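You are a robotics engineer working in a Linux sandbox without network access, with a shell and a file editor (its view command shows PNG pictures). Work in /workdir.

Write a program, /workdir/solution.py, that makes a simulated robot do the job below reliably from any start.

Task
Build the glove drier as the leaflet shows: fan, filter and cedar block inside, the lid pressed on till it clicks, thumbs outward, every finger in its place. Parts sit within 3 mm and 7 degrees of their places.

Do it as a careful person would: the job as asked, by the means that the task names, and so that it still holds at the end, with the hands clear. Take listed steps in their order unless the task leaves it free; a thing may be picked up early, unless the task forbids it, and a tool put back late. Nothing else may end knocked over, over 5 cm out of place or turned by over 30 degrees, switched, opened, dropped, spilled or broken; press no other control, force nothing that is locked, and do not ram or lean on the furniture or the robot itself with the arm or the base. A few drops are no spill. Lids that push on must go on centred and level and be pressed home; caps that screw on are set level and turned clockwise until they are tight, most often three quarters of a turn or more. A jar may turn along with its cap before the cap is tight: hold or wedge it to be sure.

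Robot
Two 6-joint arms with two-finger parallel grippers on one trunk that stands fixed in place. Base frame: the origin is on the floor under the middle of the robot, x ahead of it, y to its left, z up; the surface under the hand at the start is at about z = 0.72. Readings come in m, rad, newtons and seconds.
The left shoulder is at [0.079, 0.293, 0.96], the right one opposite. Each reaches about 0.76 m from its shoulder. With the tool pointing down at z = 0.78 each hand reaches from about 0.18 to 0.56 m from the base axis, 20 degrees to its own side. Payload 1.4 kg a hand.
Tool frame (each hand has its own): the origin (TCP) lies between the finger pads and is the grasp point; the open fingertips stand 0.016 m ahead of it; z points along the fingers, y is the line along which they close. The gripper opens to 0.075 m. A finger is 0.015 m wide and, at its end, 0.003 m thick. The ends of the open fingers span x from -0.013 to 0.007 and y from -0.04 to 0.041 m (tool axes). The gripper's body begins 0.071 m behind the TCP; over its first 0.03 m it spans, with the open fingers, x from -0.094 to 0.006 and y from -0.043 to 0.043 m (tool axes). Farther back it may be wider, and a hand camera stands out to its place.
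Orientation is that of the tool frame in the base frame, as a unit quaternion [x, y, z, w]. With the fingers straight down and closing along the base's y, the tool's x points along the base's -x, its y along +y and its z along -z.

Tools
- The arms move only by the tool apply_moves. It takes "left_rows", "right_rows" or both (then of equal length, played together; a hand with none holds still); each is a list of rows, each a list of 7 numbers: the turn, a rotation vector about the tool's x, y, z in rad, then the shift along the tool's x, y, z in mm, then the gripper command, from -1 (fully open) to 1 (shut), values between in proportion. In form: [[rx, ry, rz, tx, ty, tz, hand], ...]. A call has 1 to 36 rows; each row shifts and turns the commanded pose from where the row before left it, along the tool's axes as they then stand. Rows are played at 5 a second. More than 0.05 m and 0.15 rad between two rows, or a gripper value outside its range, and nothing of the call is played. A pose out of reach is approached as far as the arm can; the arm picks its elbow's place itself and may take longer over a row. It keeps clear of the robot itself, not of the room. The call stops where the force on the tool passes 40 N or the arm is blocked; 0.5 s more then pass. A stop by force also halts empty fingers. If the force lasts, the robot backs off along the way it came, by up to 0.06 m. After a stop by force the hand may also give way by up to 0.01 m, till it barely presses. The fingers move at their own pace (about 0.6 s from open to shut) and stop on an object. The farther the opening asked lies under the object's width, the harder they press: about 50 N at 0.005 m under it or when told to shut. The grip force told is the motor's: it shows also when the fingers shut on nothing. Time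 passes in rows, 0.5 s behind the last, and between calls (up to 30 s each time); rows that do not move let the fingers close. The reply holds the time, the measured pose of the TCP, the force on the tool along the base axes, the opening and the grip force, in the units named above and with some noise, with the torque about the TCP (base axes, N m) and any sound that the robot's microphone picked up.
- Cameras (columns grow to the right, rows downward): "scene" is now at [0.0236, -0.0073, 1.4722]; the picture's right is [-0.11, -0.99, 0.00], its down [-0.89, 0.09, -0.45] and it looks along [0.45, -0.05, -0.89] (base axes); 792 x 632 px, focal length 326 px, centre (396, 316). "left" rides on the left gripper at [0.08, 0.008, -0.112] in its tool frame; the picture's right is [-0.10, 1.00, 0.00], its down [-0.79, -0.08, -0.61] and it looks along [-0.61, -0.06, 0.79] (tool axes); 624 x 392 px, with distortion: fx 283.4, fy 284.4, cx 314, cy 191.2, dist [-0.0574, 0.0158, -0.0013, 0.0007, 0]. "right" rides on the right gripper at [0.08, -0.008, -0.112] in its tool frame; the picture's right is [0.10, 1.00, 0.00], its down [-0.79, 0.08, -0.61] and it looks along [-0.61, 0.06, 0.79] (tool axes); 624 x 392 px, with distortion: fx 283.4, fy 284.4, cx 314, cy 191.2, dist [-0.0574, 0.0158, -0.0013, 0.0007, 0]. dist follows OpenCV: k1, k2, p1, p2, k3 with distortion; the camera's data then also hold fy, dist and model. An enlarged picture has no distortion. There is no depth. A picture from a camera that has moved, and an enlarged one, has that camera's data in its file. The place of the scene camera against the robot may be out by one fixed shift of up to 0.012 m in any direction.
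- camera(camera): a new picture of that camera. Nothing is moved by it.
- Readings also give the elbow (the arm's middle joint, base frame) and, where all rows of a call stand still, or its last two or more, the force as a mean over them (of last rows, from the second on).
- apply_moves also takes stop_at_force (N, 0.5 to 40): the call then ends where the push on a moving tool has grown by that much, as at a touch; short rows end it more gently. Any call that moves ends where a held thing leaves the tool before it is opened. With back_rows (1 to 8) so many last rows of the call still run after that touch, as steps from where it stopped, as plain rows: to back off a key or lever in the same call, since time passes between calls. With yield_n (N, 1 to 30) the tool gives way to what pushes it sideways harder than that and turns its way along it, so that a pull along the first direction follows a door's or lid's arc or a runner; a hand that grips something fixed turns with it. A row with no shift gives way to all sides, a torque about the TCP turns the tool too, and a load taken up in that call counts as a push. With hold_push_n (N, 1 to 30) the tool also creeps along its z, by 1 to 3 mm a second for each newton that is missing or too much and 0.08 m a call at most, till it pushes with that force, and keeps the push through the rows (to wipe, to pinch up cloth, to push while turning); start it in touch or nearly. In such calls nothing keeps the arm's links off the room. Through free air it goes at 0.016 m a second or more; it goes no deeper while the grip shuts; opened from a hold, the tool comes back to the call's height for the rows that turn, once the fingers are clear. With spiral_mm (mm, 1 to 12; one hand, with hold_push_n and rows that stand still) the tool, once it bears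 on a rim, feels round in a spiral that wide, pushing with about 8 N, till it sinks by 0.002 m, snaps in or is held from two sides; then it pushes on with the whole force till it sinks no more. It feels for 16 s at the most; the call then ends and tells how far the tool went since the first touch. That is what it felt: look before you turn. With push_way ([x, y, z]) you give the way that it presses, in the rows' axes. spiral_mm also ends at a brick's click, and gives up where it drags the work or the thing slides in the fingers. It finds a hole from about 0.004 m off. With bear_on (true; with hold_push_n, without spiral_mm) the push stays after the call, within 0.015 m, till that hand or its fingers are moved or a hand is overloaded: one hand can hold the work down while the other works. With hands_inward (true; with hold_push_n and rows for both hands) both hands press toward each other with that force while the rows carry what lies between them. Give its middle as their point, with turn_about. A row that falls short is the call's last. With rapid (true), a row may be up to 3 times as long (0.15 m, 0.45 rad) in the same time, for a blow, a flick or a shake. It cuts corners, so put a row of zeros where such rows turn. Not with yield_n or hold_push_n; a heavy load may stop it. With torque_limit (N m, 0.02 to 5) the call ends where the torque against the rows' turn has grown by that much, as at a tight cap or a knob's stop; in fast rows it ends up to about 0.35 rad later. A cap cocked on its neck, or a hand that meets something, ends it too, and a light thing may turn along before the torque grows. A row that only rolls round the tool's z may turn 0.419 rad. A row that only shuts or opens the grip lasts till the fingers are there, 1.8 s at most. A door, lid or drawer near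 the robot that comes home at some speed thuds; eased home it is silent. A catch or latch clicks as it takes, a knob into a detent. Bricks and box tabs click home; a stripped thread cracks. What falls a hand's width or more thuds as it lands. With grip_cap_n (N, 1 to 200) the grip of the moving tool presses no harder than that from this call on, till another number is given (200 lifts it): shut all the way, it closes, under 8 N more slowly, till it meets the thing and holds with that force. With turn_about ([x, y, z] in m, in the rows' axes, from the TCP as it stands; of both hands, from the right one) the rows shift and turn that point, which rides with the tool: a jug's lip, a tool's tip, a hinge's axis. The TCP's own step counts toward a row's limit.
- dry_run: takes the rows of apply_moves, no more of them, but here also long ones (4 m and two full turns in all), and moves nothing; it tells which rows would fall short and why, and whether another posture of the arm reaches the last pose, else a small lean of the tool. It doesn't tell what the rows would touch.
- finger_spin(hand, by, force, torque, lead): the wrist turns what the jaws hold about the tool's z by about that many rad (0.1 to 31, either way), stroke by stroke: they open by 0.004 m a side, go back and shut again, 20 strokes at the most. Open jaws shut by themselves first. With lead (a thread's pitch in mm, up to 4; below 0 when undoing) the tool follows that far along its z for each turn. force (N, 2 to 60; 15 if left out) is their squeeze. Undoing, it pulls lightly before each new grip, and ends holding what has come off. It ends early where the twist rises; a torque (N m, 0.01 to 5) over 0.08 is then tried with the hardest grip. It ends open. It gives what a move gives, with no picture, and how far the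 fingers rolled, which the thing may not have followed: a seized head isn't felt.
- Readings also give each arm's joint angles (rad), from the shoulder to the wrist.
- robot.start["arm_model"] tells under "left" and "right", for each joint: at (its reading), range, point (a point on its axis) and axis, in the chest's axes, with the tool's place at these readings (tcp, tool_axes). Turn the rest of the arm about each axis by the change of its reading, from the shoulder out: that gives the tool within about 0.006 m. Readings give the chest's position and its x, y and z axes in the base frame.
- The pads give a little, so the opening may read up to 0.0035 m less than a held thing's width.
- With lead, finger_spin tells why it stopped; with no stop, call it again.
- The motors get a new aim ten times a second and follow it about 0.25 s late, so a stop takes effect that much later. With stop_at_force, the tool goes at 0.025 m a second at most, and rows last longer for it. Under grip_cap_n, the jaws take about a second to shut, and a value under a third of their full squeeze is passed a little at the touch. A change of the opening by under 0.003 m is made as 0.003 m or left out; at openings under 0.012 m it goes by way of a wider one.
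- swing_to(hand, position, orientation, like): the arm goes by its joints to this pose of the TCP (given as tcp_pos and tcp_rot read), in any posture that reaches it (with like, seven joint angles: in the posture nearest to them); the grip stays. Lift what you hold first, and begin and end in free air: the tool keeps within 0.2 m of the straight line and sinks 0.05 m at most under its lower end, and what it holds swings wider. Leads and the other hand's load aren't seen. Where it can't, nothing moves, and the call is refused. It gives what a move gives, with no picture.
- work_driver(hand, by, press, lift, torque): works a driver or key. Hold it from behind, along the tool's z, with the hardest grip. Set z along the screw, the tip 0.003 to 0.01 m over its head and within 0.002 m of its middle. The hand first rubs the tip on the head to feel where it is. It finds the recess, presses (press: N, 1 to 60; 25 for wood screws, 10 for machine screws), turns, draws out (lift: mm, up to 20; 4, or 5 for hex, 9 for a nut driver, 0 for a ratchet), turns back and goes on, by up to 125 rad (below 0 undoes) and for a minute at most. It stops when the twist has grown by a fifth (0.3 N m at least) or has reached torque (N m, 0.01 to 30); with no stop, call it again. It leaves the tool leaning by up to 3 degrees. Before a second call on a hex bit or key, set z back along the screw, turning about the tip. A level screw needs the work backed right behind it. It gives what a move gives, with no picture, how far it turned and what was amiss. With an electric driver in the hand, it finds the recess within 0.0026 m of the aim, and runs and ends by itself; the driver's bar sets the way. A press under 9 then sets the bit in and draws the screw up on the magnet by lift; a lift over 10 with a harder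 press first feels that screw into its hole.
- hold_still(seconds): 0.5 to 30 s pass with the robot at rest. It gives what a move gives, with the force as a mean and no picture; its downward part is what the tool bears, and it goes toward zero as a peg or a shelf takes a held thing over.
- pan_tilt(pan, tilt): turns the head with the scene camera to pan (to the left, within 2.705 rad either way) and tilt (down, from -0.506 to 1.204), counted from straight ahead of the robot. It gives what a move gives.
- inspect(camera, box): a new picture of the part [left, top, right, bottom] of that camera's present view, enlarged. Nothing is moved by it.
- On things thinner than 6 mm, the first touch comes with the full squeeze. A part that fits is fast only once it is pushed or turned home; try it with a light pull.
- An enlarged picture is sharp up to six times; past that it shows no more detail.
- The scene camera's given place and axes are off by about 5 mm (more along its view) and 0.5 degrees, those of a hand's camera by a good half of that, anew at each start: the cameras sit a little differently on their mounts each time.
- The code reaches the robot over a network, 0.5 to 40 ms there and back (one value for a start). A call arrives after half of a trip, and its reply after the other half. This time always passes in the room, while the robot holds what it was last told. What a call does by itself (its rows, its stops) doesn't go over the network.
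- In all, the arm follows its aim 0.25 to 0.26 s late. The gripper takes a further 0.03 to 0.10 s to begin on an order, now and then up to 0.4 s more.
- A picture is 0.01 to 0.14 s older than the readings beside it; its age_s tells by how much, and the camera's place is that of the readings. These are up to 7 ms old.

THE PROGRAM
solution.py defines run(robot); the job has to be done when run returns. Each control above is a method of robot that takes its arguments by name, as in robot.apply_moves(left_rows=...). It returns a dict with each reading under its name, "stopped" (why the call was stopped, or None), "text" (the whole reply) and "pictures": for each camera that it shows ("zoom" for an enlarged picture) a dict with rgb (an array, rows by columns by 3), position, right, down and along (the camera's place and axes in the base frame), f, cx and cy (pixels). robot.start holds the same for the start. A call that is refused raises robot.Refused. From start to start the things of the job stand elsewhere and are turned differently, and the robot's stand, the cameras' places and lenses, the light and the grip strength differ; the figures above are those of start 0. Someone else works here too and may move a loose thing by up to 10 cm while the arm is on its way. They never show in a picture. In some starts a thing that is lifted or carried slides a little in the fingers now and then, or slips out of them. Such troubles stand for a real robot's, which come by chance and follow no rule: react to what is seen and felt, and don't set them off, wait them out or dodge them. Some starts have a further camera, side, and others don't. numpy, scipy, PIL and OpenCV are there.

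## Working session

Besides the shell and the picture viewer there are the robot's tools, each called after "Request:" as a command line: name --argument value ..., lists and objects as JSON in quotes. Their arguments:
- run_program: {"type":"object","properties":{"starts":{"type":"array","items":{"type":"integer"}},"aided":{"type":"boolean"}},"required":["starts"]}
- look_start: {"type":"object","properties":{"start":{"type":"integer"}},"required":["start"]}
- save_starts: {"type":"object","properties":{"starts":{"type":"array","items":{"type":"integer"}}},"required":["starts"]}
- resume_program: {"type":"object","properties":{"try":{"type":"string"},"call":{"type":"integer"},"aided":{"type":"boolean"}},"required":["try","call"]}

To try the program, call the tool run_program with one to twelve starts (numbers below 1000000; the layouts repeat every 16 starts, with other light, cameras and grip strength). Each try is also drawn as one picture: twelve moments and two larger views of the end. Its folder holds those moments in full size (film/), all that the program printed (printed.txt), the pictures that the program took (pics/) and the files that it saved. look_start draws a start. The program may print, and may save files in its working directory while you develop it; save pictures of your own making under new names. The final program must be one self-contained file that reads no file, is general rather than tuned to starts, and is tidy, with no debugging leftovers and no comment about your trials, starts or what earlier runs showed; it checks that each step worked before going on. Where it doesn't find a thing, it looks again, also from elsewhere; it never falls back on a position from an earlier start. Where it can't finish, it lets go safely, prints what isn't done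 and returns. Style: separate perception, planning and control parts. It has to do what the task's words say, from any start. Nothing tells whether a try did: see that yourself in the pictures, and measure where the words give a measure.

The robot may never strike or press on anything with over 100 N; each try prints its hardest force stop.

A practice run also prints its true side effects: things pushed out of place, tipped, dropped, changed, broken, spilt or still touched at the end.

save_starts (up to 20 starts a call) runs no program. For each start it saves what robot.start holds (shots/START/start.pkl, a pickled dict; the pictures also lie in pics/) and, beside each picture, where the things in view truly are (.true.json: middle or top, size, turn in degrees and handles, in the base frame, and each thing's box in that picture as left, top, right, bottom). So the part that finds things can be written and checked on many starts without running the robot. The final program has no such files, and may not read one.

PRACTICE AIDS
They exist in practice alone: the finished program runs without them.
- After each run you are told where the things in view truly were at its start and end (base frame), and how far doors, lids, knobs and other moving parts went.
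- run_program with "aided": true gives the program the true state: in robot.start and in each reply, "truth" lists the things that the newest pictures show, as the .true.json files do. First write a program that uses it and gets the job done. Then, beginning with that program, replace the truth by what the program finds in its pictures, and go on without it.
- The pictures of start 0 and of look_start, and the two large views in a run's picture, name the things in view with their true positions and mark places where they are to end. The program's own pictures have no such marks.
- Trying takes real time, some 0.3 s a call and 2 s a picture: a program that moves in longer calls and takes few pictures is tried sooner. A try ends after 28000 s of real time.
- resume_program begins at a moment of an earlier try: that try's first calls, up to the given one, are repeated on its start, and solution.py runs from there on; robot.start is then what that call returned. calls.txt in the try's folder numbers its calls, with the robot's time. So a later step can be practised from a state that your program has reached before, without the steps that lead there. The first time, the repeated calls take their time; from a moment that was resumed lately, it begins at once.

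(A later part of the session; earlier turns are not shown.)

```bash
cd /workdir; cat src/a_geometry.py src/b_models.py
```

```text
import itertools

import cv2
import numpy as np
from scipy.optimize import least_squares
from scipy.spatial import ConvexHull, HalfspaceIntersection
from scipy.spatial.transform import Rotation

MM = 1e-3
DEG = np.pi / 180
X, Y, Z = np.eye(3)


class Trouble(Exception):
    """A step did not work out; the message says what was seen or felt."""


def note(*what):
    """Progress report."""
    print(*what)


# ======================================================================================
# Geometry: rigid poses and convex solids
# ======================================================================================

def norm(v):
    return np.sqrt((np.asarray(v, float) ** 2).sum(-1))


def unit(v):
    return np.asarray(v, float) / np.maximum(norm(v), 1e-12)[..., None]


def rot(vector):
    return cv2.Rodrigues(np.asarray(vector, float))[0]


def rotvec(R):
    return Rotation.from_matrix(R).as_rotvec()


def pose(R=None, p=(0, 0, 0)):
    T = np.eye(4)
    T[:3, 3] = p
    if R is not None:
        T[:3, :3] = R
    return T


def shift(x, y, z):
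    return pose(None, (x, y, z))


def turn(axis, angle):
    return pose(rot(np.asarray(axis) * angle))


def inv(T):
    return pose(T[:3, :3].T, -T[:3, :3].T @ T[:3, 3])


def rigid(T):
    """T with the rounding errors taken out of its rotation."""
    R = T[:3, :3]
    return pose(1.5 * R - .5 * R @ R.T @ R, T[:3, 3])


def carry(T, points):
    return np.asarray(points) @ T[:3, :3].T + T[:3, 3]


def moved(T, by):
    """T shifted along the axes of its parent frame."""
    return pose(T[:3, :3], T[:3, 3] + by)


def twisted(T, x):
    """T shifted by x[:3] and turned by x[3:], both in its own axes."""
    return T @ pose(rot(x[3:]), x[:3])


def twist(A, B):
    """The inverse of twisted: what takes A to B."""
    D = inv(A) @ B
    return np.r_[D[:3, 3], rotvec(D[:3, :3])]


def blend(A, B, t):
    return twisted(A, twist(A, B) * t)


def angle_between(a, b):
    return np.arccos(np.clip(unit(a) @ unit(b), -1, 1))


def aligning(a, b):
    """The least rotation that takes direction a to direction b."""
    axis = np.cross(a, b)
    if norm(axis) < 1e-9:
        axis = np.cross(a, X if abs(unit(a)[0]) < .9 else Y)
    return rot(unit(axis) * angle_between(a, b))


def yaw_of(T):
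    return np.arctan2(T[1, 0] - T[0, 1], T[0, 0] + T[1, 1])


def hull_faces(points):
    """Planes (normal, offset) of the convex hull, and its edges as (start, end, face, face)."""
    hull = ConvexHull(points)
    planes, face_of = [], []
    for equation in hull.equations:
        same = np.flatnonzero(np.abs(np.reshape(planes, (-1, 4)) - equation).max(1) < 1e-6)
        face_of.append(same[0] if len(same) else len(planes))
        if not len(same):
            planes.append(equation)
    edges = [(*points[np.delete(hull.simplices[i], k)], face_of[i], face_of[j])
             for i, around in enumerate(hull.neighbors) for k, j in enumerate(around)
             if i < j and face_of[i] != face_of[j]]
    return np.array(planes), edges


class Solid:
    """The convex hull of points given in mm, with edges rounded by `radius` mm.

    `traced` solids lend their edges to pose fitting; `paint` is a flat mark with no bulk.
    """

    def __init__(self, points, colour, radius=0., traced=True, paint=False):
        points = np.array(points, float) * MM
        self.colour, self.radius, self.traced, self.paint = np.array(colour, float), radius * MM, traced, paint
        self.planes, self.edges = hull_faces(points)
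        self.corners = points[ConvexHull(points).vertices]
        self.normals = self.planes[:, :3]
        if radius:
            core = HalfspaceIntersection(self.planes + [0, 0, 0, self.radius], self.corners.mean(0))
            planes, self.edges = hull_faces(np.unique(core.intersections.round(10), axis=0))
            self.normals = planes[:, :3]


def box(x, y, z):
    """Corners of a box; a single number stands for a range from minus to plus that."""
    return np.array(list(itertools.product(*[(-r, r) if np.isscalar(r) else r for r in (x, y, z)])), float)


def lathe(profile, at=(0, 0), sides=24):
    """Points of a body turned about a vertical axis, from (radius, height) pairs."""
    angles = (np.arange(sides) + .5) * 2 * np.pi / sides
    grow = 2 / (1 + np.cos(np.pi / sides))
    return np.array([(at[0] + r * grow * np.cos(a), at[1] + r * grow * np.sin(a), z)
                     for r, z in profile for a in angles])


def slab(outline, x):
    """Points of an outline in (y, z), drawn out along x."""
    return np.array([(side, y, z) for side in ((-x, x) if np.isscalar(x) else x) for y, z in outline], float)


class Shape:
    """A union of convex solids, with points along its edges and over its skin."""

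    def __init__(self, solids, step=1.5 * MM):
        self.solids = solids
        self.bulk = [s for s in solids if not s.paint]
        self.planes = np.vstack([s.planes for s in solids])
        self.starts = np.cumsum([0] + [len(s.planes) for s in solids[:-1]])
        self.owner = np.repeat(np.arange(len(solids)), [len(s.planes) for s in solids])
        self.colours = np.array([s.colour for s in solids])
        self.corners = np.vstack([s.corners for s in solids])
        self.low, self.high = self.corners.min(0), self.corners.max(0)
        self.centre = (self.low + self.high) / 2
        self.reach = norm(self.corners - self.centre).max()
        self._sample_edges(step)
        self._skins = {}

    def _sample_edges(self, step):
        rows = [np.zeros((0, 14))]
        for index, solid in enumerate(self.solids):
            for a, b, f, g in solid.edges if solid.traced else ():
                length = norm(b - a)
                count = int(np.clip(round(length / step), 1, 120))
                if length > .2 * MM:
                    along = a + (b - a) * (np.arange(count)[:, None] + .5) / count
                    rest = np.r_[(b - a) / length, solid.normals[f], solid.normals[g], solid.radius, index]
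                    rows.append(np.c_[along, np.tile(rest, (count, 1))])
        rows = np.vstack(rows)
        points, normals, radius, index = rows[:, :3], rows[:, 6:12].reshape(-1, 2, 3), rows[:, 12], rows[:, 13].astype(int)
        bare = np.zeros((len(rows), 2), bool)
        for k in (0, 1):
            inward = -unit(normals[:, 1 - k] - normals[:, k] * (normals[:, 0] * normals[:, 1]).sum(1)[:, None])
            depth = self.depths(points + normals[:, k] * (radius[:, None] + .05 * MM) + inward * .2 * MM)
            depth[np.arange(len(rows)), index] = 1
            depth[:, [s.paint for s in self.solids]] = 1
            bare[:, k] = depth.min(1) > 0
        keep = bare.any(1)
        self.edge_points, self.edge_ways, self.edge_normals = points[keep], rows[keep, 3:6], normals[keep]
        self.edge_radius, self.edge_solid, self.edge_bare = radius[keep], index[keep], bare[keep]

    def depths(self, points):
        """For each point and solid, a lower bound of the distance (negative inside)."""
        return np.maximum.reduceat(points @ self.planes[:, :3].T + self.planes[:, 3], self.starts, axis=1)

    def distance(self, points):
        return self.depths(points).min(1)

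    def cast(self, origin, ways, skip):
        """Where rays first meet a solid other than `skip`: distance, solid and face normal."""
        height = (self.planes[:, :3] @ origin + self.planes[:, 3]).astype(np.float32)
        slope = (ways @ self.planes[:, :3].T).astype(np.float32)
        with np.errstate(divide="ignore", invalid="ignore"):
            t = -height / slope
        entry = np.where(slope < 0, t, np.float32(-9))
        enter = np.maximum.reduceat(entry, self.starts, axis=1)
        leave = np.minimum.reduceat(np.where(slope < 0, np.float32(9), t), self.starts, axis=1)
        enter[~((enter < leave) & (enter > 0)) | (skip[:, None] == np.arange(len(self.solids)))] = np.inf
        solid = enter.argmin(1)
        face = np.where(self.owner == solid[:, None], entry, -np.inf).argmax(1)
        return enter.min(1), solid, self.planes[face, :3]

    def skin(self, spacing):
        """Points about `spacing` apart that cover the surface, corners included."""
        if spacing not in self._skins:
            points = []
            for solid in self.bulk:
                for a, b, c in solid.corners[ConvexHull(solid.corners).simplices]:
                    n = int(np.ceil(max(norm(b - a), norm(c - a), norm(c - b)) / spacing * 1.5))
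                    i, j = np.triu_indices(n + 1)
                    points.append(a + np.outer(i / n, b - a) + np.outer(1 - j / n, c - a))
            points = np.vstack(points)
            points = points[self.distance(points) > -.3 * MM]
            points = points[np.argsort(-norm(points - self.centre))]
            self._skins[spacing] = points[np.unique(np.floor(points / spacing), axis=0, return_index=True)[1]]
        return self._skins[spacing]


class Frame:
    """A pose that hangs from a parent frame; with a shape, it is a body of the scene."""

    def __init__(self, local=None, parent=None, shape=None, name=""):
        self.local = np.eye(4) if local is None else local
        self.parent, self.shape, self.name = parent, shape, name

    @property
    def T(self):
        return self.local if self.parent is None else self.parent.T @ self.local

    @T.setter
    def T(self, T):
        self.local = rigid(T if self.parent is None else inv(self.parent.T) @ T)

    @property
    def middle(self):
        return carry(self.T, self.shape.centre)

    def hang_from(self, parent):
        T = self.T
        self.parent = parent
        self.T = T

    def hangs_from(self, other):
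        return self is other or (self.parent is not None and self.parent.hangs_from(other))

    def copy(self):
        """A free-standing snapshot of this frame."""
        return Frame(self.T, None, self.shape, self.name)
# ======================================================================================
# Models: the parts, their surroundings and the gripper (sizes in mm)
# ======================================================================================

WHITE, GREY, BLACK = (228, 228, 226), (175, 175, 178), (46, 46, 48)
WOOD, FELT = (192, 164, 117), (75, 99, 80)
MAT_THICKNESS = 9 * MM
OPEN = 75 * MM


def peg(radius, low, high, at=(0, 0)):
    return lathe([(radius, low), (radius, high - 1), (radius - 1, high)], at, 16)


def spigot(x, y, low, high, at=(0, 0)):
    return np.r_[box(x, y, (low, high - 1.2)), box(x - 1.2, y - 1.2, (high - 1.2, high))] + (*at, 0)


def mat_shape():
    solids = [Solid(box((-230.3, 110), 440.3, (-9, -.1)), WOOD), Solid(box((-226.2, 105.8), 436.2, (-1, 0)), FELT)]
    for side in (1, -1):
        solids += [Solid(peg(4, 0, 10, (55, side * y)), WOOD) for y in range(195, 400, 50)]
        solids.append(Solid(spigot(8.6, 14.6, 0, 12.2, (-45, side * 300)), WOOD))
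    solids += [Solid(box((-165, -125), (y - 3, y + 3), (0, 8.2)), WOOD) for y in (-362.4, -378)]
    return Shape(solids, 3 * MM)


def base_shape():
    solids = [Solid(box(51, 136, (0, 8)), WHITE, traced=False), Solid(lathe([(19, 8), (19, 12.2)], sides=32), BLACK),
              Solid(peg(2.6, 12.2, 34.3), (120, 120, 120))]
    for s in (1, -1):
        solids += [Solid(box((s * 50.8, s * 55), 140, (0, 46)), WHITE, .6),
                   Solid(box(55, (s * 135.8, s * 140), (0, 46)), WHITE, .6),
                   Solid(box(18.5, (88 + s * 25.6, 88 + s * 28.5), (8, 16)), WHITE)]
        for t in (1, -1):
            solids += [Solid(box((t * 15.6, t * 18.5), (88 + s * 12.2, 88 + s * 25.6), (8, 16)), WHITE),
                       Solid(box((t * 43, t * 50.8), (-80 + s * 4.3, -80 + s * 8.5), (8, 35.3)), WHITE)]
    return Shape(solids, 2 * MM)


def lid_shape():
    solids = [Solid(box(55, 140, (0, 4)), GREY, .6), Solid(box(50.5, 135.5, (-7, 0)), GREY, traced=False),
              Solid(lathe([(14, 4), (14, 22.4), (12.2, 24.2)], sides=32), WHITE)]
    for y in (72, -72):
        solids += [Solid(spigot(9, 15, 4, 22, (0, y)), (150, 150, 153)),
                   Solid(box(4.9, (y - 10.9, y + 10.9), (21, 22.05)), BLACK, paint=True)]
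    return Shape(solids, 2 * MM)


def wrist_shape():
    return Shape([Solid(box(15, 22, (0, 40.2)), BLACK, 4.7), Solid(spigot(9, 15, 40.2, 58), (66, 66, 68))])


def palm_shape():
    foot = box(14, 21.8, (0, 5.4))
    solids = [Solid(np.r_[foot, box(14, 48, (31, 61))], WHITE, .6),
              Solid(np.r_[foot, box(14, (21.8, 75.2), (29.7, 37))], WHITE, .6),
              Solid(peg(4.4, 37, 54, (0, 64.2)), WHITE)]
    return Shape(solids + [Solid(peg(4.4, 61, 78, (0, y)), WHITE) for y in (-36, -12, 12, 36)])


def filter_shape():
    mesh = [Solid(box(46.9, (s * 3, s * 4.05), (3.6, 26.4)), (205, 205, 208), paint=True) for s in (1, -1)]
    return Shape([Solid(box(50.5, 4, (0, 30)), (45, 125, 200), .5)] + mesh)


def fan_shape():
    return Shape([Solid(lathe([(28, 0), (28, 24)], sides=48), BLACK),
                  Solid(lathe([(22, 23), (22, 24.05)], sides=32), (22, 22, 22), paint=True)])


def tube_shape(radius, height, colour):
    dome = [(radius * np.cos(a), height - radius * (1 - np.sin(a))) for a in np.radians([0, 18, 36, 54, 72, 86])]
    return Shape([Solid(lathe([(radius, 0)] + dome), colour)])


def finger_shape(side):
    """A finger in the tool's axes, with its pad at y = 0."""
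    def cut(z, back, front, inner, outer):
        return box((back, front), (side * inner, side * outer), (z, z))

    tip, waist, root = cut(15.4, -5.7, 6.5, 0, 2.8), cut(-12, -29, 7.4, .8, 7.1), cut(-54, -62, 8.8, 2.7, 23)
    heel = np.r_[root, cut(-66, -90, 8, 2.7, 24), cut(-49, -90, -62, 2.7, 22), cut(-38, -60, -50, 2.7, 17)]
    return Shape([Solid(np.r_[tip, waist], BLACK), Solid(np.r_[waist, root], BLACK), Solid(heel, BLACK, traced=False)], MM)


def block(x, y, z, colour=BLACK):
    """A box that only hides things or stands in the way."""
    return Shape([Solid(box(x, y, z), colour, traced=False)])


FINGERS = [finger_shape(1), finger_shape(-1)]
GRIPPER = Shape([Solid(points, BLACK, traced=False)
                 for points in (box((-94, 8), 45, (-92, -66)), lathe([(31, -170), (31, -92)], (-44, 0), 12))])
CAMERA_MOUNT = Shape([Solid(np.r_[box((66, 104), 24, (-136, -98)), box((-20, 0), 14, (-135, -110))], BLACK, traced=False)])
LIMBS = {1: block(45, 45, (0, 300)), 2: block((-45, 285), 45, (-20, 105)), 3: block(42, 42, (-110, 30))}
PLATE = Shape([Solid(box((-300, 154), 407, (885, 893)), (70, 70, 70))])
TRUNK = Shape([Solid(box((-300, 163), 416, (850, 902)), BLACK, traced=False),
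               Solid(box((-300, 140), 407, (0, 850)), BLACK, traced=False)])


class Grasp:
    """Where the tool stands in a part's axes, how wide the part is there and what speaks against it."""

    def __init__(self, T, width, cost):
        self.T, self.width, self.cost = T, width, cost


def grasps_across(axis, width, spots, angles, cost=0., down=-Z):
    """Grasps that close along `axis`, coming in at the given angles from the direction `down`."""
    grasps = []
    for spot, angle, sign in itertools.product(spots, angles, (1, -1)):
        y, z = axis * sign, rot(axis * angle * DEG) @ down
        grasps.append(Grasp(pose(np.c_[np.cross(y, z), y, z], np.array(spot) * MM), width * MM, cost))
    return grasps


def leans(most, step=7.5):
    return np.arange(-most, most + 1, step)


class Kind:
    """A sort of part.

    `order` turns about its z leave it as it was. It can rest with any of `ups` pointing upward.
    Over the last `sinks` mm it is guided into its seat, where it is pushed with the first of the `forces` that will do.
    """

    def __init__(self, name, shape, hue, order, ups, grasps=(), sinks=0, forces=(5, 10), squeeze=200):
        self.name, self.shape, self.hue, self.ups, self.grasps = name, shape, hue, ups, grasps
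        self.sinks, self.forces, self.push, self.squeeze = sinks * MM, forces, forces[0], squeeze
        self.round, self.large = order > 4, shape.reach > .1
        self.symmetries = np.array([turn(Z, 2 * np.pi * k / order) for k in range(order)])

    def off_rest(self, up):
        """The angle between a direction in the part's axes and the nearest that is upward when it rests."""
        if self.round:
            up = np.array([norm(up[:2]), 0, up[2]])
        return min(angle_between(up, sign * rest) for rest in self.ups for sign in (1, -1))

    def resting(self, up, yaw, place):
        """The pose with `up` upward, in which the part's middle is over `place` and it rests at that height."""
        R = rot(Z * yaw) @ aligning(up, Z)
        low = (self.shape.corners @ R.T)[:, 2].min()
        return pose(R, np.r_[place[:2] - (R @ self.shape.centre)[:2], place[2] - low])


def tube_kind(name, radius, height, hue, colour):
    grasps = [grasp for depth, cost in ((radius + 10, 0), (radius + 5, .4))
              for grasp in grasps_across(Y, 2 * radius, [(0, 0, height - depth)], np.arange(0, 91, 7.5), cost)]
    return Kind(name, tube_shape(radius, height, colour), hue, 24, [Z, X], grasps, 17, (0, 2, 6))


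BASE = Kind("base", base_shape(), "white", 1, [Z])
CEDAR = Kind("cedar block", Shape([Solid(box(15, 25, (0, 24)), (180, 88, 55), 1.2)]), "rust", 2, [Z, X, Y],
             grasps_across(X, 30, [(0, 0, 20)], leans(67.5)) + grasps_across(Y, 50, [(0, 0, 25.5)], leans(67.5), .3),
             8)
FILTER = Kind("filter", filter_shape(), "blue", 2, [Z, Y, X],
              grasps_across(Y, 8, [(0, 0, 26)], leans(60))
              + grasps_across(Y, 8, [(30, 0, 23)], np.arange(30, 61, 7.5), 1)
              + grasps_across(Z, 30, [(25, 0, 15)], leans(60, 15), 1, -X)
              + grasps_across(Z, 30, [(25, 12, 15), (25, -12, 15)], leans(60, 15), 1, -X),
              38)
FAN = Kind("fan", fan_shape(), "black", 24, [Z, X],
           grasps_across(Y, 56, [(0, 0, 20)], np.arange(0, 68, 7.5)), 22, squeeze=25)
LID = Kind("lid", lid_shape(), "white", 2, [Z],
           [grasp for k in range(12) for grasp in grasps_across(rot(Z * k * 15 * DEG) @ Y, 28, [(0, 0, 22.5)], leans(30))],
           6, (30,))
WRIST_TUBE = Kind("wrist tube", wrist_shape(), "black", 2, [Z, X, Y],
                  grasps_across(X, 30, [(0, 0, 32)], leans(67.5)) + grasps_across(Y, 44, [(0, 0, 32)], leans(67.5), .1),
                  18, (8, 16, 27))
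PALM = Kind("palm", palm_shape(), "white", 1, [Z, X, -X],
            grasps_across(X, 28, [(0, 0, 53)], leans(67.5)) + grasps_across(Y, 32.8, [(0, 0, 79)], leans(60), 1.5),
            18, (8, 16, 27))
THUMB = tube_kind("thumb", 9, 48, "rust", (235, 120, 40))
LITTLE = tube_kind("little finger", 7.5, 50, "yellow", (232, 200, 50))
MEDIUM = tube_kind("medium finger", 8, 64, "teal", (35, 160, 160))
LONG = tube_kind("long finger", 8, 75, "purple", (125, 70, 175))


class Part(Frame):
    def __init__(self, kind, T):
        super().__init__(T, None, kind.shape, kind.name)
        self.kind = kind
        self.doubtful = False

    def keep_spin(self, before):
        """Take back a round part's turn about its own axis since it stood at `before`: no picture tells it."""
        if self.kind.round:
            self.local = pose(aligning(before[:3, 2], self.local[:3, 2]) @ before[:3, :3], self.local[:3, 3])


class Seat:
    """A place in the drier for one part of a kind, given in the axes of the part that holds it."""

    def __init__(self, name, kind, holder=None, at=(0, 0, 0), yaw=0):
        self.name, self.kind, self.holder = name, kind, holder
        self.local = pose(rot(Z * yaw), np.array(at) * MM)
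        self.part, self.presses, self.clicked = None, 0, False

    @property
    def T(self):
        return self.holder.part.T @ self.local

    @property
    def base(self):
        return self.holder.base if self.holder else self.part

    def symmetry_of(self, part):
        """The turn of the seat that brings it nearest to how a part stands."""
        return max(self.kind.symmetries, key=lambda S: np.trace(inv(self.T @ S) @ part.T))

    def misfit(self, part):
        """How far a part is beside the seat, how far above it, and by what angle it is off."""
        D = inv(self.T @ self.symmetry_of(part)) @ part.T
        return norm(D[:2, 3]), D[2, 3], angle_between(D[:3, 2], Z) if self.kind.round else norm(rotvec(D[:3, :3]))

    def guides(self, part):
        """Whether a part is far enough in to need no more than a push."""
        aside, gap, angle = self.misfit(part)
        return part.kind is self.kind and aside < 2.5 * MM and angle < 5 * DEG and -3 * MM < gap < self.kind.sinks * .6


def leaflet_steps():
    """The base's seat, and the other seats in the leaflet's order; a hand's fingers go in shortest first."""
    base = Seat("base", BASE)
    lid = Seat("lid", LID, base, (0, 0, 47))
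    steps = [Seat("cedar block", CEDAR, base, (0, 88, 8)), Seat("filter", FILTER, base, (0, -80, 8)),
             Seat("fan", FAN, base, (0, 0, 12.2)), lid]
    wrists = {"left": Seat("left wrist tube", WRIST_TUBE, lid, (0, 72, 4)),
              "right": Seat("right wrist tube", WRIST_TUBE, lid, (0, -72, 4), np.pi)}
    palms = {side: Seat(f"{side} palm", PALM, wrist, (0, 0, 40.2)) for side, wrist in wrists.items()}
    fingers = [("thumb", THUMB, 64.2, 38.5), ("little finger", LITTLE, -36, 61.6), ("ring finger", MEDIUM, -12, 61.6),
               ("index finger", MEDIUM, 36, 61.6), ("middle finger", LONG, 12, 61.6)]
    steps += [*wrists.values(), *palms.values()]
    steps += [Seat(f"{side} {name}", kind, palm, (0, y, z)) for side, palm in palms.items() for name, kind, y, z in fingers]
    return base, steps
```

```bash
cd /workdir; cat src/c_kinematics.py src/f_planning.py
```

```text
# ======================================================================================
# The arms' kinematics
# ======================================================================================

SIDES = {"left": 1, "right": -1}
JOINT_RANGE = np.array([[-2.58, 2.58], [-1.53, 2.05], [.035, 3.05], [-1.535, 1.535], [.035, 3.1], [-2.059, 2.059]])
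UPPER_ARM, FOREARM, WRIST, HAND = .264, (.245, .06), .074, np.array([.044, 0, .1663])
DOWNWARD = np.diag([-1., 1, -1])
JOINT_AXES = np.array([Z, Y, Y, Y, -X, Z])
LINKS = [shift(.06, 0, .96), pose(None, (.02, 0, 0)), pose(rot(-Y * np.pi / 2), (0, 0, UPPER_ARM)),
         pose(rot(-Y * np.pi / 2), (FOREARM[0], 0, FOREARM[1])), pose(rot(X * np.pi / 2), (0, 0, -WRIST)),
         pose(DOWNWARD)]
LINK_MASSES = [(1, (0, 0, .13), 1.2), (2, (.12, 0, .05), .9), (3, (0, 0, -.04), .45), (4, (0, 0, -.02), .4),
               (5, (.005, 0, .07), .6)]


def turns(axis, angles):
    """Poses that turn about one axis by each of the angles."""
    K = np.zeros((4, 4))
    K[:3, :3] = np.cross(np.eye(3), axis)
    angles = np.asarray(angles)[..., None, None]
    return np.eye(4) + np.sin(angles) * K + (1 - np.cos(angles)) * (K @ K)


def link_frames(q, side):
    """The frames of the six links and of the tool, for joint angles of shape (..., 6)."""
    T, frames = shift(0, .3 * side, 0), []
    for joint, (link, axis) in enumerate(zip(LINKS, JOINT_AXES)):
        T = T @ link @ turns(axis, q[..., joint])
        frames.append(T)
    return frames + [T @ pose(None, HAND)]


def tool_pose(q, side):
    return link_frames(q, side)[-1]


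def joint_angles(T, side):
    """The joint angles that put the tool at poses of shape (..., 4, 4); NaN where out of reach."""
    wrist = T[..., :3, 3] - T[..., :3, :3] @ HAND - (.06, .3 * side, .96)
    q1 = np.arctan2(wrist[..., 1], wrist[..., 0])
    R = turns(Z, -q1) @ T
    q5 = np.arccos(np.clip(R[..., 1, 2], -1, 1))
    pitch = np.arctan2(-R[..., 0, 2], -R[..., 2, 2])
    out = np.hypot(wrist[..., 0], wrist[..., 1]) - .02 + WRIST * np.sin(pitch)
    up = wrist[..., 2] + WRIST * np.cos(pitch)
    a, b, d = UPPER_ARM, np.hypot(*FOREARM), np.hypot(out, up)
    with np.errstate(invalid="ignore"):
        q2 = np.arctan2(out, up) - np.arccos((a * a + d * d - b * b) / (2 * a * d))
        q3 = np.pi - np.arccos((a * a + b * b - d * d) / (2 * a * b)) + np.arctan2(FOREARM[1], FOREARM[0])
    roll = DOWNWARD @ (turns(X, q5 - np.pi / 2) @ turns(Y, -pitch) @ R)[..., :3, :3]
    return np.stack([q1, q2, q3, pitch - q2 - q3 + np.pi, q5, np.arctan2(roll[..., 1, 0], roll[..., 0, 0])], -1)


def joint_room(q):
    """How far, in rad, a posture is from the joints' ends, a stretched elbow and a locked wrist."""
    low, high = JOINT_RANGE[:, 0] + [0, 0, .36, 0, .2, 0], JOINT_RANGE[:, 1] - [0, 0, .1, 0, .2, 0]
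    return np.nan_to_num(np.minimum(q - low, high - q).min(-1), nan=-1)


def jacobian(q, side):
    """Shift and turn of the tool, in the base's axes, for each joint."""
    frames = link_frames(q, side)
    axes = np.array([T[:3, :3] @ axis for T, axis in zip(frames, JOINT_AXES)])
    return np.vstack([np.cross(axes, [frames[-1][:3, 3] - T[:3, 3] for T in frames[:6]]).T, axes.T])


def gravity_torques(q, side):
    """Rough torques of the arm's weight about its joints."""
    frames, torques = link_frames(q, side), np.zeros(q.shape)
    for link, centre, mass in LINK_MASSES:
        weight_at = (frames[link] @ np.r_[centre, 1])[..., :3]
        for joint, T in enumerate(frames[:link + 1]):
            moment = np.cross(weight_at - T[..., :3, 3], -9.81 * mass * Z)
            torques[..., joint] += (moment * (T[..., :3, :3] @ JOINT_AXES[joint])).sum(-1)
    return torques


class Calibration:
    """Where an arm's tool truly is for given joint readings: a Kalman filter fed by the hand's camera.

    The state is in six groups of six: the arm's mount, each joint's offset, sag and backlash, the
    tool's mount, and what is left over near the present posture.
    """

    MOUNT, OFFSET, SAG, BACKLASH, TOOL, REST = (slice(6 * k, 6 * k + 6) for k in range(6))
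    SPREAD = np.r_[[12 * MM] * 3, [.012] * 3, [.035] * 6, 0, .002, .002, .012, .012, .012, [.0008] * 6,
                   [1.5 * MM] * 3, [.006] * 3, [.7 * MM] * 3, [.003] * 3]
    PIVOT = shift(.4, 0, .75)

    def __init__(self, side, q):
        self.side, self.q, self.slack = side, q, np.zeros(6)
        self.x, self.P = np.zeros(36), np.diag(self.SPREAD ** 2)
        self.x[self.BACKLASH] = -.0012

    def _mount(self):
        return twisted(self.PIVOT, self.x[self.MOUNT]) @ inv(self.PIVOT)

    def _tool(self):
        return twisted(np.eye(4), self.x[self.TOOL] + self.x[self.REST])

    def _bend(self, q):
        return self.x[self.OFFSET] + self.x[self.SAG] * gravity_torques(q, self.side) + self.x[self.BACKLASH] * self.slack

    def frames(self, q):
        """The true frames of the links and the tool, for readings of shape (..., 6)."""
        mount = self._mount()
        frames = [mount @ T for T in link_frames(q + self._bend(q), self.side)]
        return frames[:6] + [frames[6] @ self._tool()]

    def pose(self, q):
        return self.frames(q)[-1]

    def readings(self, T):
        """The joint readings at which the tool truly stands at the poses T; NaN where out of reach."""
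        true = joint_angles(inv(self._mount()) @ T @ inv(self._tool()), self.side)
        return true - self._bend(true - self.x[self.OFFSET])

    def advance(self, q):
        """The joints have moved on to q."""
        step, self.q = q - self.q, q
        self.slack = np.clip(self.slack + step / .002, -1, 1)
        kept = np.ones(36)
        kept[self.REST] = np.exp(-norm(step) / .5)
        self.x *= kept
        self.P = self.P * np.outer(kept, kept) + np.diag((1 - kept ** 2 + 2e-5 * norm(step)) * self.SPREAD ** 2)

    def _slope(self):
        T = self.pose(self.q)
        to_tool = np.kron(np.eye(2), T[:3, :3].T)
        mount = np.eye(6)
        mount[:3, 3:] = np.cross(np.eye(3), T[:3, 3] - self.PIVOT[:3, 3]).T
        J = to_tool @ jacobian(self.q + self._bend(self.q), self.side)
        return np.hstack([to_tool @ mount, J, J * gravity_torques(self.q, self.side), J * self.slack, np.eye(6), np.eye(6)])

    def covariance(self):
        """Of the tool's pose, in its own axes."""
        H = self._slope()
        return H @ self.P @ H.T

    def learn(self, T, covariance):
        """Take in the tool's pose as fitted to pictures, starting from this filter's own belief."""
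        H, before = self._slope(), self.covariance()
        gain = self.P @ H.T @ np.linalg.inv(before)
        for _ in range(2):
            self.x += gain @ twist(self.pose(self.q), T)
        self.P -= gain @ (before - covariance) @ gain.T
        self.P[self.REST, self.REST] += np.diag(self.SPREAD[self.REST] ** 2) * .1
# ======================================================================================
# Planning: grasps, regrasps and paths
# ======================================================================================

def hand_points():
    """Points over the fingers and the gripper's body, which finger each rides on, and the berth each needs."""
    points, rides = [np.r_[GRIPPER.skin(15 * MM), CAMERA_MOUNT.skin(12 * MM)]], [0]
    for side, finger in zip((1, -1), FINGERS):
        fine, coarse = finger.skin(3 * MM), finger.skin(8 * MM)
        points.append(np.r_[fine[fine[:, 2] > -15 * MM], coarse[coarse[:, 2] <= -15 * MM]])
        rides.append(side)
    rides, points = np.repeat(rides, [len(p) for p in points]), np.vstack(points)
    return points, rides, .5 * MM + .055 * (15 * MM - points[:, 2])


HAND_POINTS, HAND_RIDES, HAND_BERTH = hand_points()
LIMB_BALLS = [(1, np.linspace((0, 0, .16), (0, 0, UPPER_ARM), 3), .06),
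              (2, np.linspace((0, 0, .03), (FOREARM[0], 0, FOREARM[1]), 7), .055),
              (3, np.linspace((0, 0, 0), (0, 0, -WRIST), 3), .05)]


class Obstacles:
    """Bodies to keep clear of, as a flat list of solids."""

    def __init__(self, bodies):
        self.planes, corners = [], []
        for body in bodies:
            T = body.T
            for solid in body.shape.bulk:
                self.planes.append(solid.planes @ inv(T))
                corners.append(carry(T, solid.corners))
        self.low, self.high = np.array([c.min(0) for c in corners]), np.array([c.max(0) for c in corners])

    def gaps(self, points, berth, enough):
        """The room that points of shape (poses, n, 3) have beyond their berth, for each pose, up to `enough`."""
        berth = np.broadcast_to(berth, points.shape[:2]).ravel()
        flat, gaps = points.reshape(-1, 3), np.full(len(berth), enough)
        low, high = flat - (berth + enough)[:, None], flat + (berth + enough)[:, None]
        for k in np.flatnonzero(((self.low < high.max(0)) & (self.high > low.min(0))).all(1)):
            near = np.flatnonzero(low[:, 2] < self.high[k, 2])
            near = near[((low[near] < self.high[k]) & (high[near] > self.low[k])).all(1)]
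            depth = (flat[near] @ self.planes[k][:, :3].T + self.planes[k][:, 3]).max(1)
            gaps[near] = np.minimum(gaps[near], depth - berth[near])
        return gaps.reshape(points.shape[:2]).min(1)

    def arm_gaps(self, arm, q, opening, enough, load=None):
        """The room left round an arm, and the points of its `load` in the tool's axes, at postures (n, 6)."""
        def placed(T, points):
            return points @ T[:, :3, :3].transpose(0, 2, 1) + T[:, None, :3, 3]

        frames = arm.model.frames(q)
        sets = [(frames[link], balls, radius) for link, balls, radius in LIMB_BALLS]
        sets.append((frames[6], HAND_POINTS + np.outer(HAND_RIDES, Y) * opening / 2, HAND_BERTH))
        if load is not None:
            sets.append((frames[6], load, 0.))
        return np.min([self.gaps(placed(T, points), berth, enough) for T, points, berth in sets], 0)


def backed_off(tool, way, distance):
    """Tool poses moved back along the fingers (way 0) or straight up (way 1)."""
    T = tool.copy()
    T[..., :3, 3] += (Z if way else -tool[..., :3, 2]) * distance
    return T


def likeness(tools, other):
    """1 for poses that are the same as another, falling to 0 at about 40 mm or 30 degrees from it."""
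    return np.maximum(1 - norm(tools[..., :3, 3] - other[:3, 3]) / .04 - norm(norm(tools[..., :3, :3] - other[:3, :3])) / .8, 0)


def near_trunk(arm, q):
    """Whether, at any of these postures, the robot may refuse to bring its hand so close to itself."""
    return q[:, 2].max() > 2.3 or Obstacles([Frame(shape=TRUNK)]).arm_gaps(arm, q, OPEN, .1).min() < 40 * MM


class Visit:
    """How an arm holds a part at one place, and how it comes and goes there with open fingers."""

    STAND_OFF = 45 * MM

    def __init__(self, arm, symmetry, grasp, opening, way):
        self.arm, self.symmetry, self.grasp, self.opening, self.way = arm, symmetry, grasp, opening, way
        self.allowed = False


class Station:
    """A pose at which a part is taken up or set down, with a cost for each arm, symmetry and grasp.

    The costs start from the postures alone; `examine` adds what the obstacles have to say.
    """

    def __init__(self, planner, T, rise, push=0., toll=0.):
        self.kind, self.grasps, self.arms, self.obstacles = planner.kind, planner.grasps, planner.arms, planner.obstacles
        self.T, self.rise, self.visits = T, rise, {}
        self.tools = (T @ self.kind.symmetries)[:, None] @ np.array([grasp.T for grasp in self.grasps])
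        self.itself = Obstacles([Frame(T, None, self.kind.shape)])
        lean = np.arccos(np.clip(-self.tools[..., 2, 2], -1, 1))
        lever = norm((self.tools[..., :3, 3] - self.tools[..., :3, :3] @ (.044, 0, .22) - T[:3, 3])[..., :2])
        cost = (lean / (50 * DEG)) ** 2 + (lever / .1) ** 2 * push / 28 + toll
        cost = cost + np.array([grasp.cost for grasp in self.grasps]) / 2
        self.costs = np.array([cost + self._posture_costs(arm, 1 if push else .5) for arm in self.arms])
        self.best = self.costs.min(1)

    def _posture_costs(self, arm, care):
        """Postures near a joint's end cost more; so do a stretched or folded elbow and poses that have failed."""
        q = np.array([arm.model.readings(backed_off(self.tools, 1, height)) for height in (0, self.rise)])
        room, stretch = joint_room(q).min(0), np.maximum(1.5 - q[..., 2].min(0), 0)
        cost = 2 * (np.maximum(.3 - room, 0) / .25) ** 2 + care * (stretch / .4) ** 2 + 2 * np.maximum(q[0, ..., 2] - 2.3, 0)
        cost = cost + 1.5 * sum(likeness(self.tools, failed) for failed in arm.failures)
        return np.where(room > .05, cost, np.inf)

    def examine(self, a, g):
        """The visit for this arm and grasp; None if looking at it has changed its cost."""
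        s = self.costs[a, :, g].argmin()
        if (a, s, g) not in self.visits:
            self.costs[a, s, g] += self._find_visit(a, s, g)
        elif self._allowed(self.visits[a, s, g], self.tools[s, g]):
            return self.visits[a, s, g]
        else:
            self.costs[a, s, g] = np.inf
            self.costs[a] += .5 * likeness(self.tools, self.tools[s, g])
        self.best[a] = self.costs[a].min(0)
        return None

    def _find_visit(self, a, s, g):
        """Choose the way in and the opening of the fingers; gives the cost of the room and the view that they leave."""
        arm, grasp, tool = self.arms[a], self.grasps[g], self.tools[s, g]
        ample, least = 6 * MM, np.inf
        lifted = arm.model.readings(np.array([backed_off(tool, 1, self.rise * k) for k in (0, .5, 1)]))
        spare = self.obstacles.arm_gaps(arm, lifted, grasp.width, ample).min()
        for way, play in itertools.product((0, 1), (9 * MM, 5 * MM, 2.5 * MM)) if spare > 0 else ():
            handicap, opening = .15 * way + (9 * MM - play) * 60, min(grasp.width + 2 * play, OPEN)
            if handicap >= least:
                continue
            q = arm.model.readings(np.array([backed_off(tool, way, Visit.STAND_OFF * k) for k in (0, .2, .45, .7, 1)]))
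            if joint_room(q).min() > .03 and self.itself.arm_gaps(arm, q, opening, ample).min() > -1 * MM:
                gap = min(spare, self.obstacles.arm_gaps(arm, q, opening, ample).min())
                cost = handicap + 2 * (1 - gap / ample) ** 2 + self._blindness(arm, backed_off(tool, way, 28 * MM))
                if gap > 0 and cost < least:
                    least, self.visits[a, s, g] = cost, Visit(arm, self.kind.symmetries[s], grasp, opening, way)
        return least

    def _blindness(self, arm, tool):
        """A cost for other things hiding the part from the hand's camera, and for that looking too flat or too steeply."""
        eye, shape = tool @ arm.eye.local, self.kind.shape
        targets = carry(self.T, shape.centre + box(1, 1, 1) * (shape.high - shape.low) * .35)
        rays = np.linspace(eye[:3, 3], targets, 30, axis=1)[:, 2:-2]
        hidden = (self.obstacles.gaps(rays, 0., MM) < 0).mean()
        slant = angle_between(eye[:3, 2], -Z) / DEG
        return 5 * hidden ** 3 + (max(slant - 50, 0) / 25) ** 2 + (max(32 - slant, 0) / 30) ** 2 * self.kind.round

    def _allowed(self, visit, tool):
        """Ask the robot, once, whether it will come this close to its own body."""
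        if not visit.allowed:
            arm, poses = visit.arm, [tool, backed_off(tool, visit.way, visit.STAND_OFF), backed_off(tool, 1, self.rise)]
            visit.allowed = all(arm.allows(nudged(arm, q, -6 * MM * X)[None])
                                for q in arm.model.readings(np.array(poses)) if near_trunk(arm, q[None]))
        return visit.allowed


REGRASP_TOLL = 3.


def cheapest_route(start, goal, between, stopovers):
    """The cost and the first leg (visit at the start, next station, visit there) of the best way to the goal."""
    stations = [start, goal] + between
    while True:
        best = np.array([station.best.ravel() for station in stations])
        out, home = (best[0] + best[2:]).min(1), (best[2:] + best[1]).min(1)
        if stopovers == 0:
            route = [0, 1]
        elif stopovers == 1:
            route = [0, 2 + (out + home).argmin(), 1]
        else:
            first, last = np.argsort(out)[:40], np.argsort(home)[:40]
            total = out[first, None] + (best[2 + first, None] + best[2 + last]).min(2) + home[last]
            i, j = np.unravel_index(total.argmin(), total.shape)
            route = [0, 2 + first[i], 2 + last[j], 1]
        cost, visits = REGRASP_TOLL * stopovers, []
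        for i, j in zip(route, route[1:]):
            k = (best[i] + best[j]).argmin()
            cost += best[i, k] + best[j, k]
            if cost == np.inf:
                return cost, None
            visits += [stations[n].examine(*np.unravel_index(k, start.best.shape)) for n in (i, j)]
        if all(visits):
            return cost, (visits[0], stations[route[1]], visits[1])


def free_spots(world, part, count=5):
    """Places on the mat, well apart, with the most room round them."""
    spots = carry(world.mat.T, grid((.16, .02), (.38, .02), 0, 0, 0, 0)[:, :3] + (-.06, 0, 0))
    spots = spots[np.abs(carry(inv(world.mat.T), spots)[:, 0] + .06) < .17 - part.shape.reach]
    spots = spots[spots[:, 0] > .28]
    things = [body for body in world.in_the_way(but=part) if body not in (world.mat, world.table)]
    room = Obstacles(things).gaps(spots[:, None] + np.outer([8, 50, 150], Z) * MM, 0., .12)
    fittings = np.vstack([s.corners for s in world.mat.shape.solids[2:]])
    room = np.minimum(room, norm(spots[:, None] - carry(world.mat.T, fittings)).min(1) + 15 * MM)
    room -= np.abs(spots[:, 0] - .33) * .1
    chosen = []
    while len(chosen) < count and room.max() > min(part.shape.reach, 30 * MM):
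        chosen.append(spots[room.argmax()])
        room[norm(spots - chosen[-1]) < .09] = 0
    return chosen


class Planner:
    """Ways to move one part with some arms and grasps.

    A leg is (the visit that takes it up, the pose on the mat where it is set down or None for its seat, the visit there).
    """

    def __init__(self, world, part, arms, grasps):
        self.world, self.part, self.kind, self.arms, self.grasps = world, part, part.kind, arms, grasps
        self.obstacles = Obstacles(world.in_the_way(but=part))

    def _stopovers(self):
        """Poses on the mat at which the part may be set down to be taken up another way."""
        kind, stations = self.kind, []
        for spot, up in itertools.product(free_spots(self.world, self.part), kind.ups):
            upright = up[2] == 1
            for yaw in np.arange(0, 2 * np.pi / (len(kind.symmetries) if upright else 1), 30 * DEG):
                T = kind.resting(up, yaw, spot)
                skin = carry(moved(T, 3 * MM * Z), kind.shape.skin(5 * MM))
                if self.obstacles.gaps(skin[None], np.minimum(8 * MM, skin[:, 2] - spot[2] - MM), MM)[0] > 0:
                    stations.append(Station(self, T, 20 * MM, toll=0 if upright else 1))
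        return stations

    def _goal(self, seat):
        return Station(self, seat.T, self.kind.sinks + 15 * MM, self.kind.push)

    def transfer(self, seat):
        """The cost of getting the part into a seat, and the first leg of that."""
        start, goal = Station(self, self.part.T, 25 * MM), self._goal(seat)
        cost, leg = cheapest_route(start, goal, [], 0)
        if cost > REGRASP_TOLL + 3 and start.best.min() < np.inf:
            between = self._stopovers()
            for stopovers in (1, 2) if between else ():
                if cost > REGRASP_TOLL * stopovers + 3 * (stopovers + 1) ** 2 - 9:
                    cost, leg = min((cost, leg), cheapest_route(start, goal, between, stopovers), key=lambda r: r[0])
        return cost, leg and (leg[0], None if leg[1] is goal else leg[1].T, leg[2])

    def aside(self):
        """The best leg to any free place on the mat."""
        start = Station(self, self.part.T, 25 * MM)
        far = [station for station in self._stopovers() if norm(station.T[:3, 3] - self.part.middle) > .12]
        far = sorted(far, key=lambda station: (station.best + start.best).min())[:8]
        _, leg = min([(np.inf, None)] + [cheapest_route(start, station, [], 0) for station in far], key=lambda r: r[0])
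        return leg and (leg[0], leg[1].T, leg[2])

    def release(self, seat=None):
        """The rest of a leg for a part that is held: into the seat if that can be, else onto the mat."""
        for stations in ([self._goal(seat)] if seat else [], None):
            on_mat = stations is None
            stations = self._stopovers() if on_mat else stations
            while stations:
                station = min(stations, key=lambda s: s.best.min())
                if station.best.min() > (20 if on_mat else 6):
                    break
                visit = station.examine(0, 0)
                if visit:
                    return station.T if on_mat else None, visit
        raise Trouble(f"there is nowhere to put the {self.part.name} as it is held")


def plan_view(world, arms, spot, beside):
    """An arm and a posture from which its camera sees a spot well, from another side than the points `beside` do."""
    ways = np.array([rot(Z * bearing) @ rot(Y * slant) @ Z for bearing in np.arange(0, 360, 20) * DEG
                     for slant in np.array([8, 22, 36, 50]) * DEG])
    eyes = np.array([pose(aligning(Z, -way) @ rot(Z * roll) @ rot(-X * 14 * DEG), spot + way * distance) for way in ways
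                     for distance in (.24, .3) for roll in np.arange(0, 360, 30) * DEG])
    ways = unit(eyes[:, :3, 3] - spot)
    parallax = np.arccos(np.clip((ways @ unit(beside - spot).T).max(1), -1, 1))
    obstacles, choices = Obstacles(world.in_the_way()), []
    for arm in arms:
        postures = arm.model.readings(eyes @ inv(arm.eye.local))
        room = joint_room(postures)
        costs = np.maximum(40 * DEG - parallax, 0) * 3 + 3 * np.abs(.87 - ways[:, 2]) + np.maximum(.3 - room, 0) * 2
        choices += [(costs[k], arm, postures[k], eyes[k, :3, 3]) for k in np.flatnonzero(room > .06)]
    for _, arm, q, eye in sorted(choices, key=lambda choice: choice[0]):
        targets = spot + box(.02, .02, (.01, .01))
        distances, _, _ = cast_rays(eye, unit(targets - eye), [body for body in world.bodies() if body.shape.reach > .1])
        if (distances > norm(targets - eye)).all() and arm.model.pose(q)[2, 3] > world.mat.T[2, 3] + .11:
            if obstacles.arm_gaps(arm, q[None], OPEN, .03)[0] > .02 and (not near_trunk(arm, q[None]) or arm.allows(q[None])):
                return arm, q
    raise Trouble("no hand can look there")


def nudged(arm, q, by):
    """A posture near q that moves the tool by about that much, keeping its attitude as far as it can."""
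    goal, weight = moved(tool_pose(q, arm.side), by), np.r_[1, 1, 1, .08, .08, .08]
    for _ in range(8):
        T = tool_pose(q, arm.side)
        miss = np.r_[goal[:3, 3] - T[:3, 3], rotvec(goal[:3, :3] @ T[:3, :3].T)] * weight
        J = jacobian(q, arm.side) * weight[:, None]
        q = q + np.linalg.solve(J.T @ J + .002 * np.eye(6), J.T @ miss)
        q = np.clip(q, JOINT_RANGE[:, 0] + [.1, .1, .6, .1, .3, .1], JOINT_RANGE[:, 1] - [.1, .1, .2, .1, .3, .1])
    return q


def timed(arm, corners, speed=1.):
    """One posture for each row along a chain of postures, with a soft start and stop."""
    dense = np.vstack([np.linspace(a, b, 12, endpoint=False) for a, b in zip(corners, corners[1:])] + [corners[-1]])
    tools = tool_pose(dense, arm.side)
    swing = norm(np.diff(tools[:, :3, :3], axis=0).reshape(-1, 9)) / np.sqrt(2)
    effort = np.max([np.abs(np.diff(dense, axis=0)).max(1) / .11, norm(np.diff(tools[:, :3, 3], axis=0)) / .035,
                     swing / .11], 0)
    clock = np.r_[0, np.cumsum(effort / speed + 1e-9)]
    ticks = np.linspace(0, clock[-1], int(clock[-1]) + 2)
    rows = np.array([np.interp(ticks, clock, joint) for joint in dense.T]).T
    rows = np.vstack([rows[:1], rows, rows[-1:], rows[-1:]])
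    return (rows[:-2] + rows[1:-1] + rows[2:]) / 3


def plan_path(arm, goal, obstacles, opening, load=None):
    """Postures, one for each row, that take the arm to the goal posture well clear of everything."""
    start, ample = arm.q, 22 * MM
    ends = arm.model.pose(np.array([start, goal]))[:, :3, 3]
    end_gaps = obstacles.arm_gaps(arm, np.array([start, goal]), opening, ample, load)

    def chains():
        yield [start, goal]
        for rise, inward in itertools.product((.0, .03, .06, .1, .15, .2), (0, .07)):
            top = max(ends[:, 2].min() + rise, min(ends[:, 2].max(), ends[:, 2].min() + .08) + rise / 2)
            yield [start] + [nudged(arm, q, (-inward * (p[0] > .3), 0, max(top - p[2], rise / 3)))
                             for q, p in zip((start, goal), ends)] + [goal]
        random = np.random.default_rng(0)
        for _ in range(60):
            yield [start] + [nudged(arm, q, random.normal((0, 0, .08), .06))
                             for q in (start, (start + goal) / 2, goal)] + [goal]

    least, best = np.inf, None
    for tries, chain in enumerate(chains()):
        path = timed(arm, chain)
        dense = np.linspace(np.vstack([start, path[:-1]]), path, 2, endpoint=False, axis=1).reshape(-1, 6)
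        away = norm(arm.model.pose(dense)[:, None, :3, 3] - ends)
        wanted = np.minimum((end_gaps - 2 * MM + .25 * away).min(1), ample)
        gaps = obstacles.arm_gaps(arm, dense, opening, ample, load)
        lack = (wanted - gaps).max() if (gaps > np.minimum(wanted, 2 * MM)).all() else np.inf
        if lack < least and (not near_trunk(arm, path) or arm.allows(path[::-len(path) // 30][::-1])):
            least, best = lack, path
        if least < (1 if tries < 13 else 8) * MM:
            break
    if best is None:
        raise Trouble(f"no clear way for the {arm.name} arm")
    return best
```

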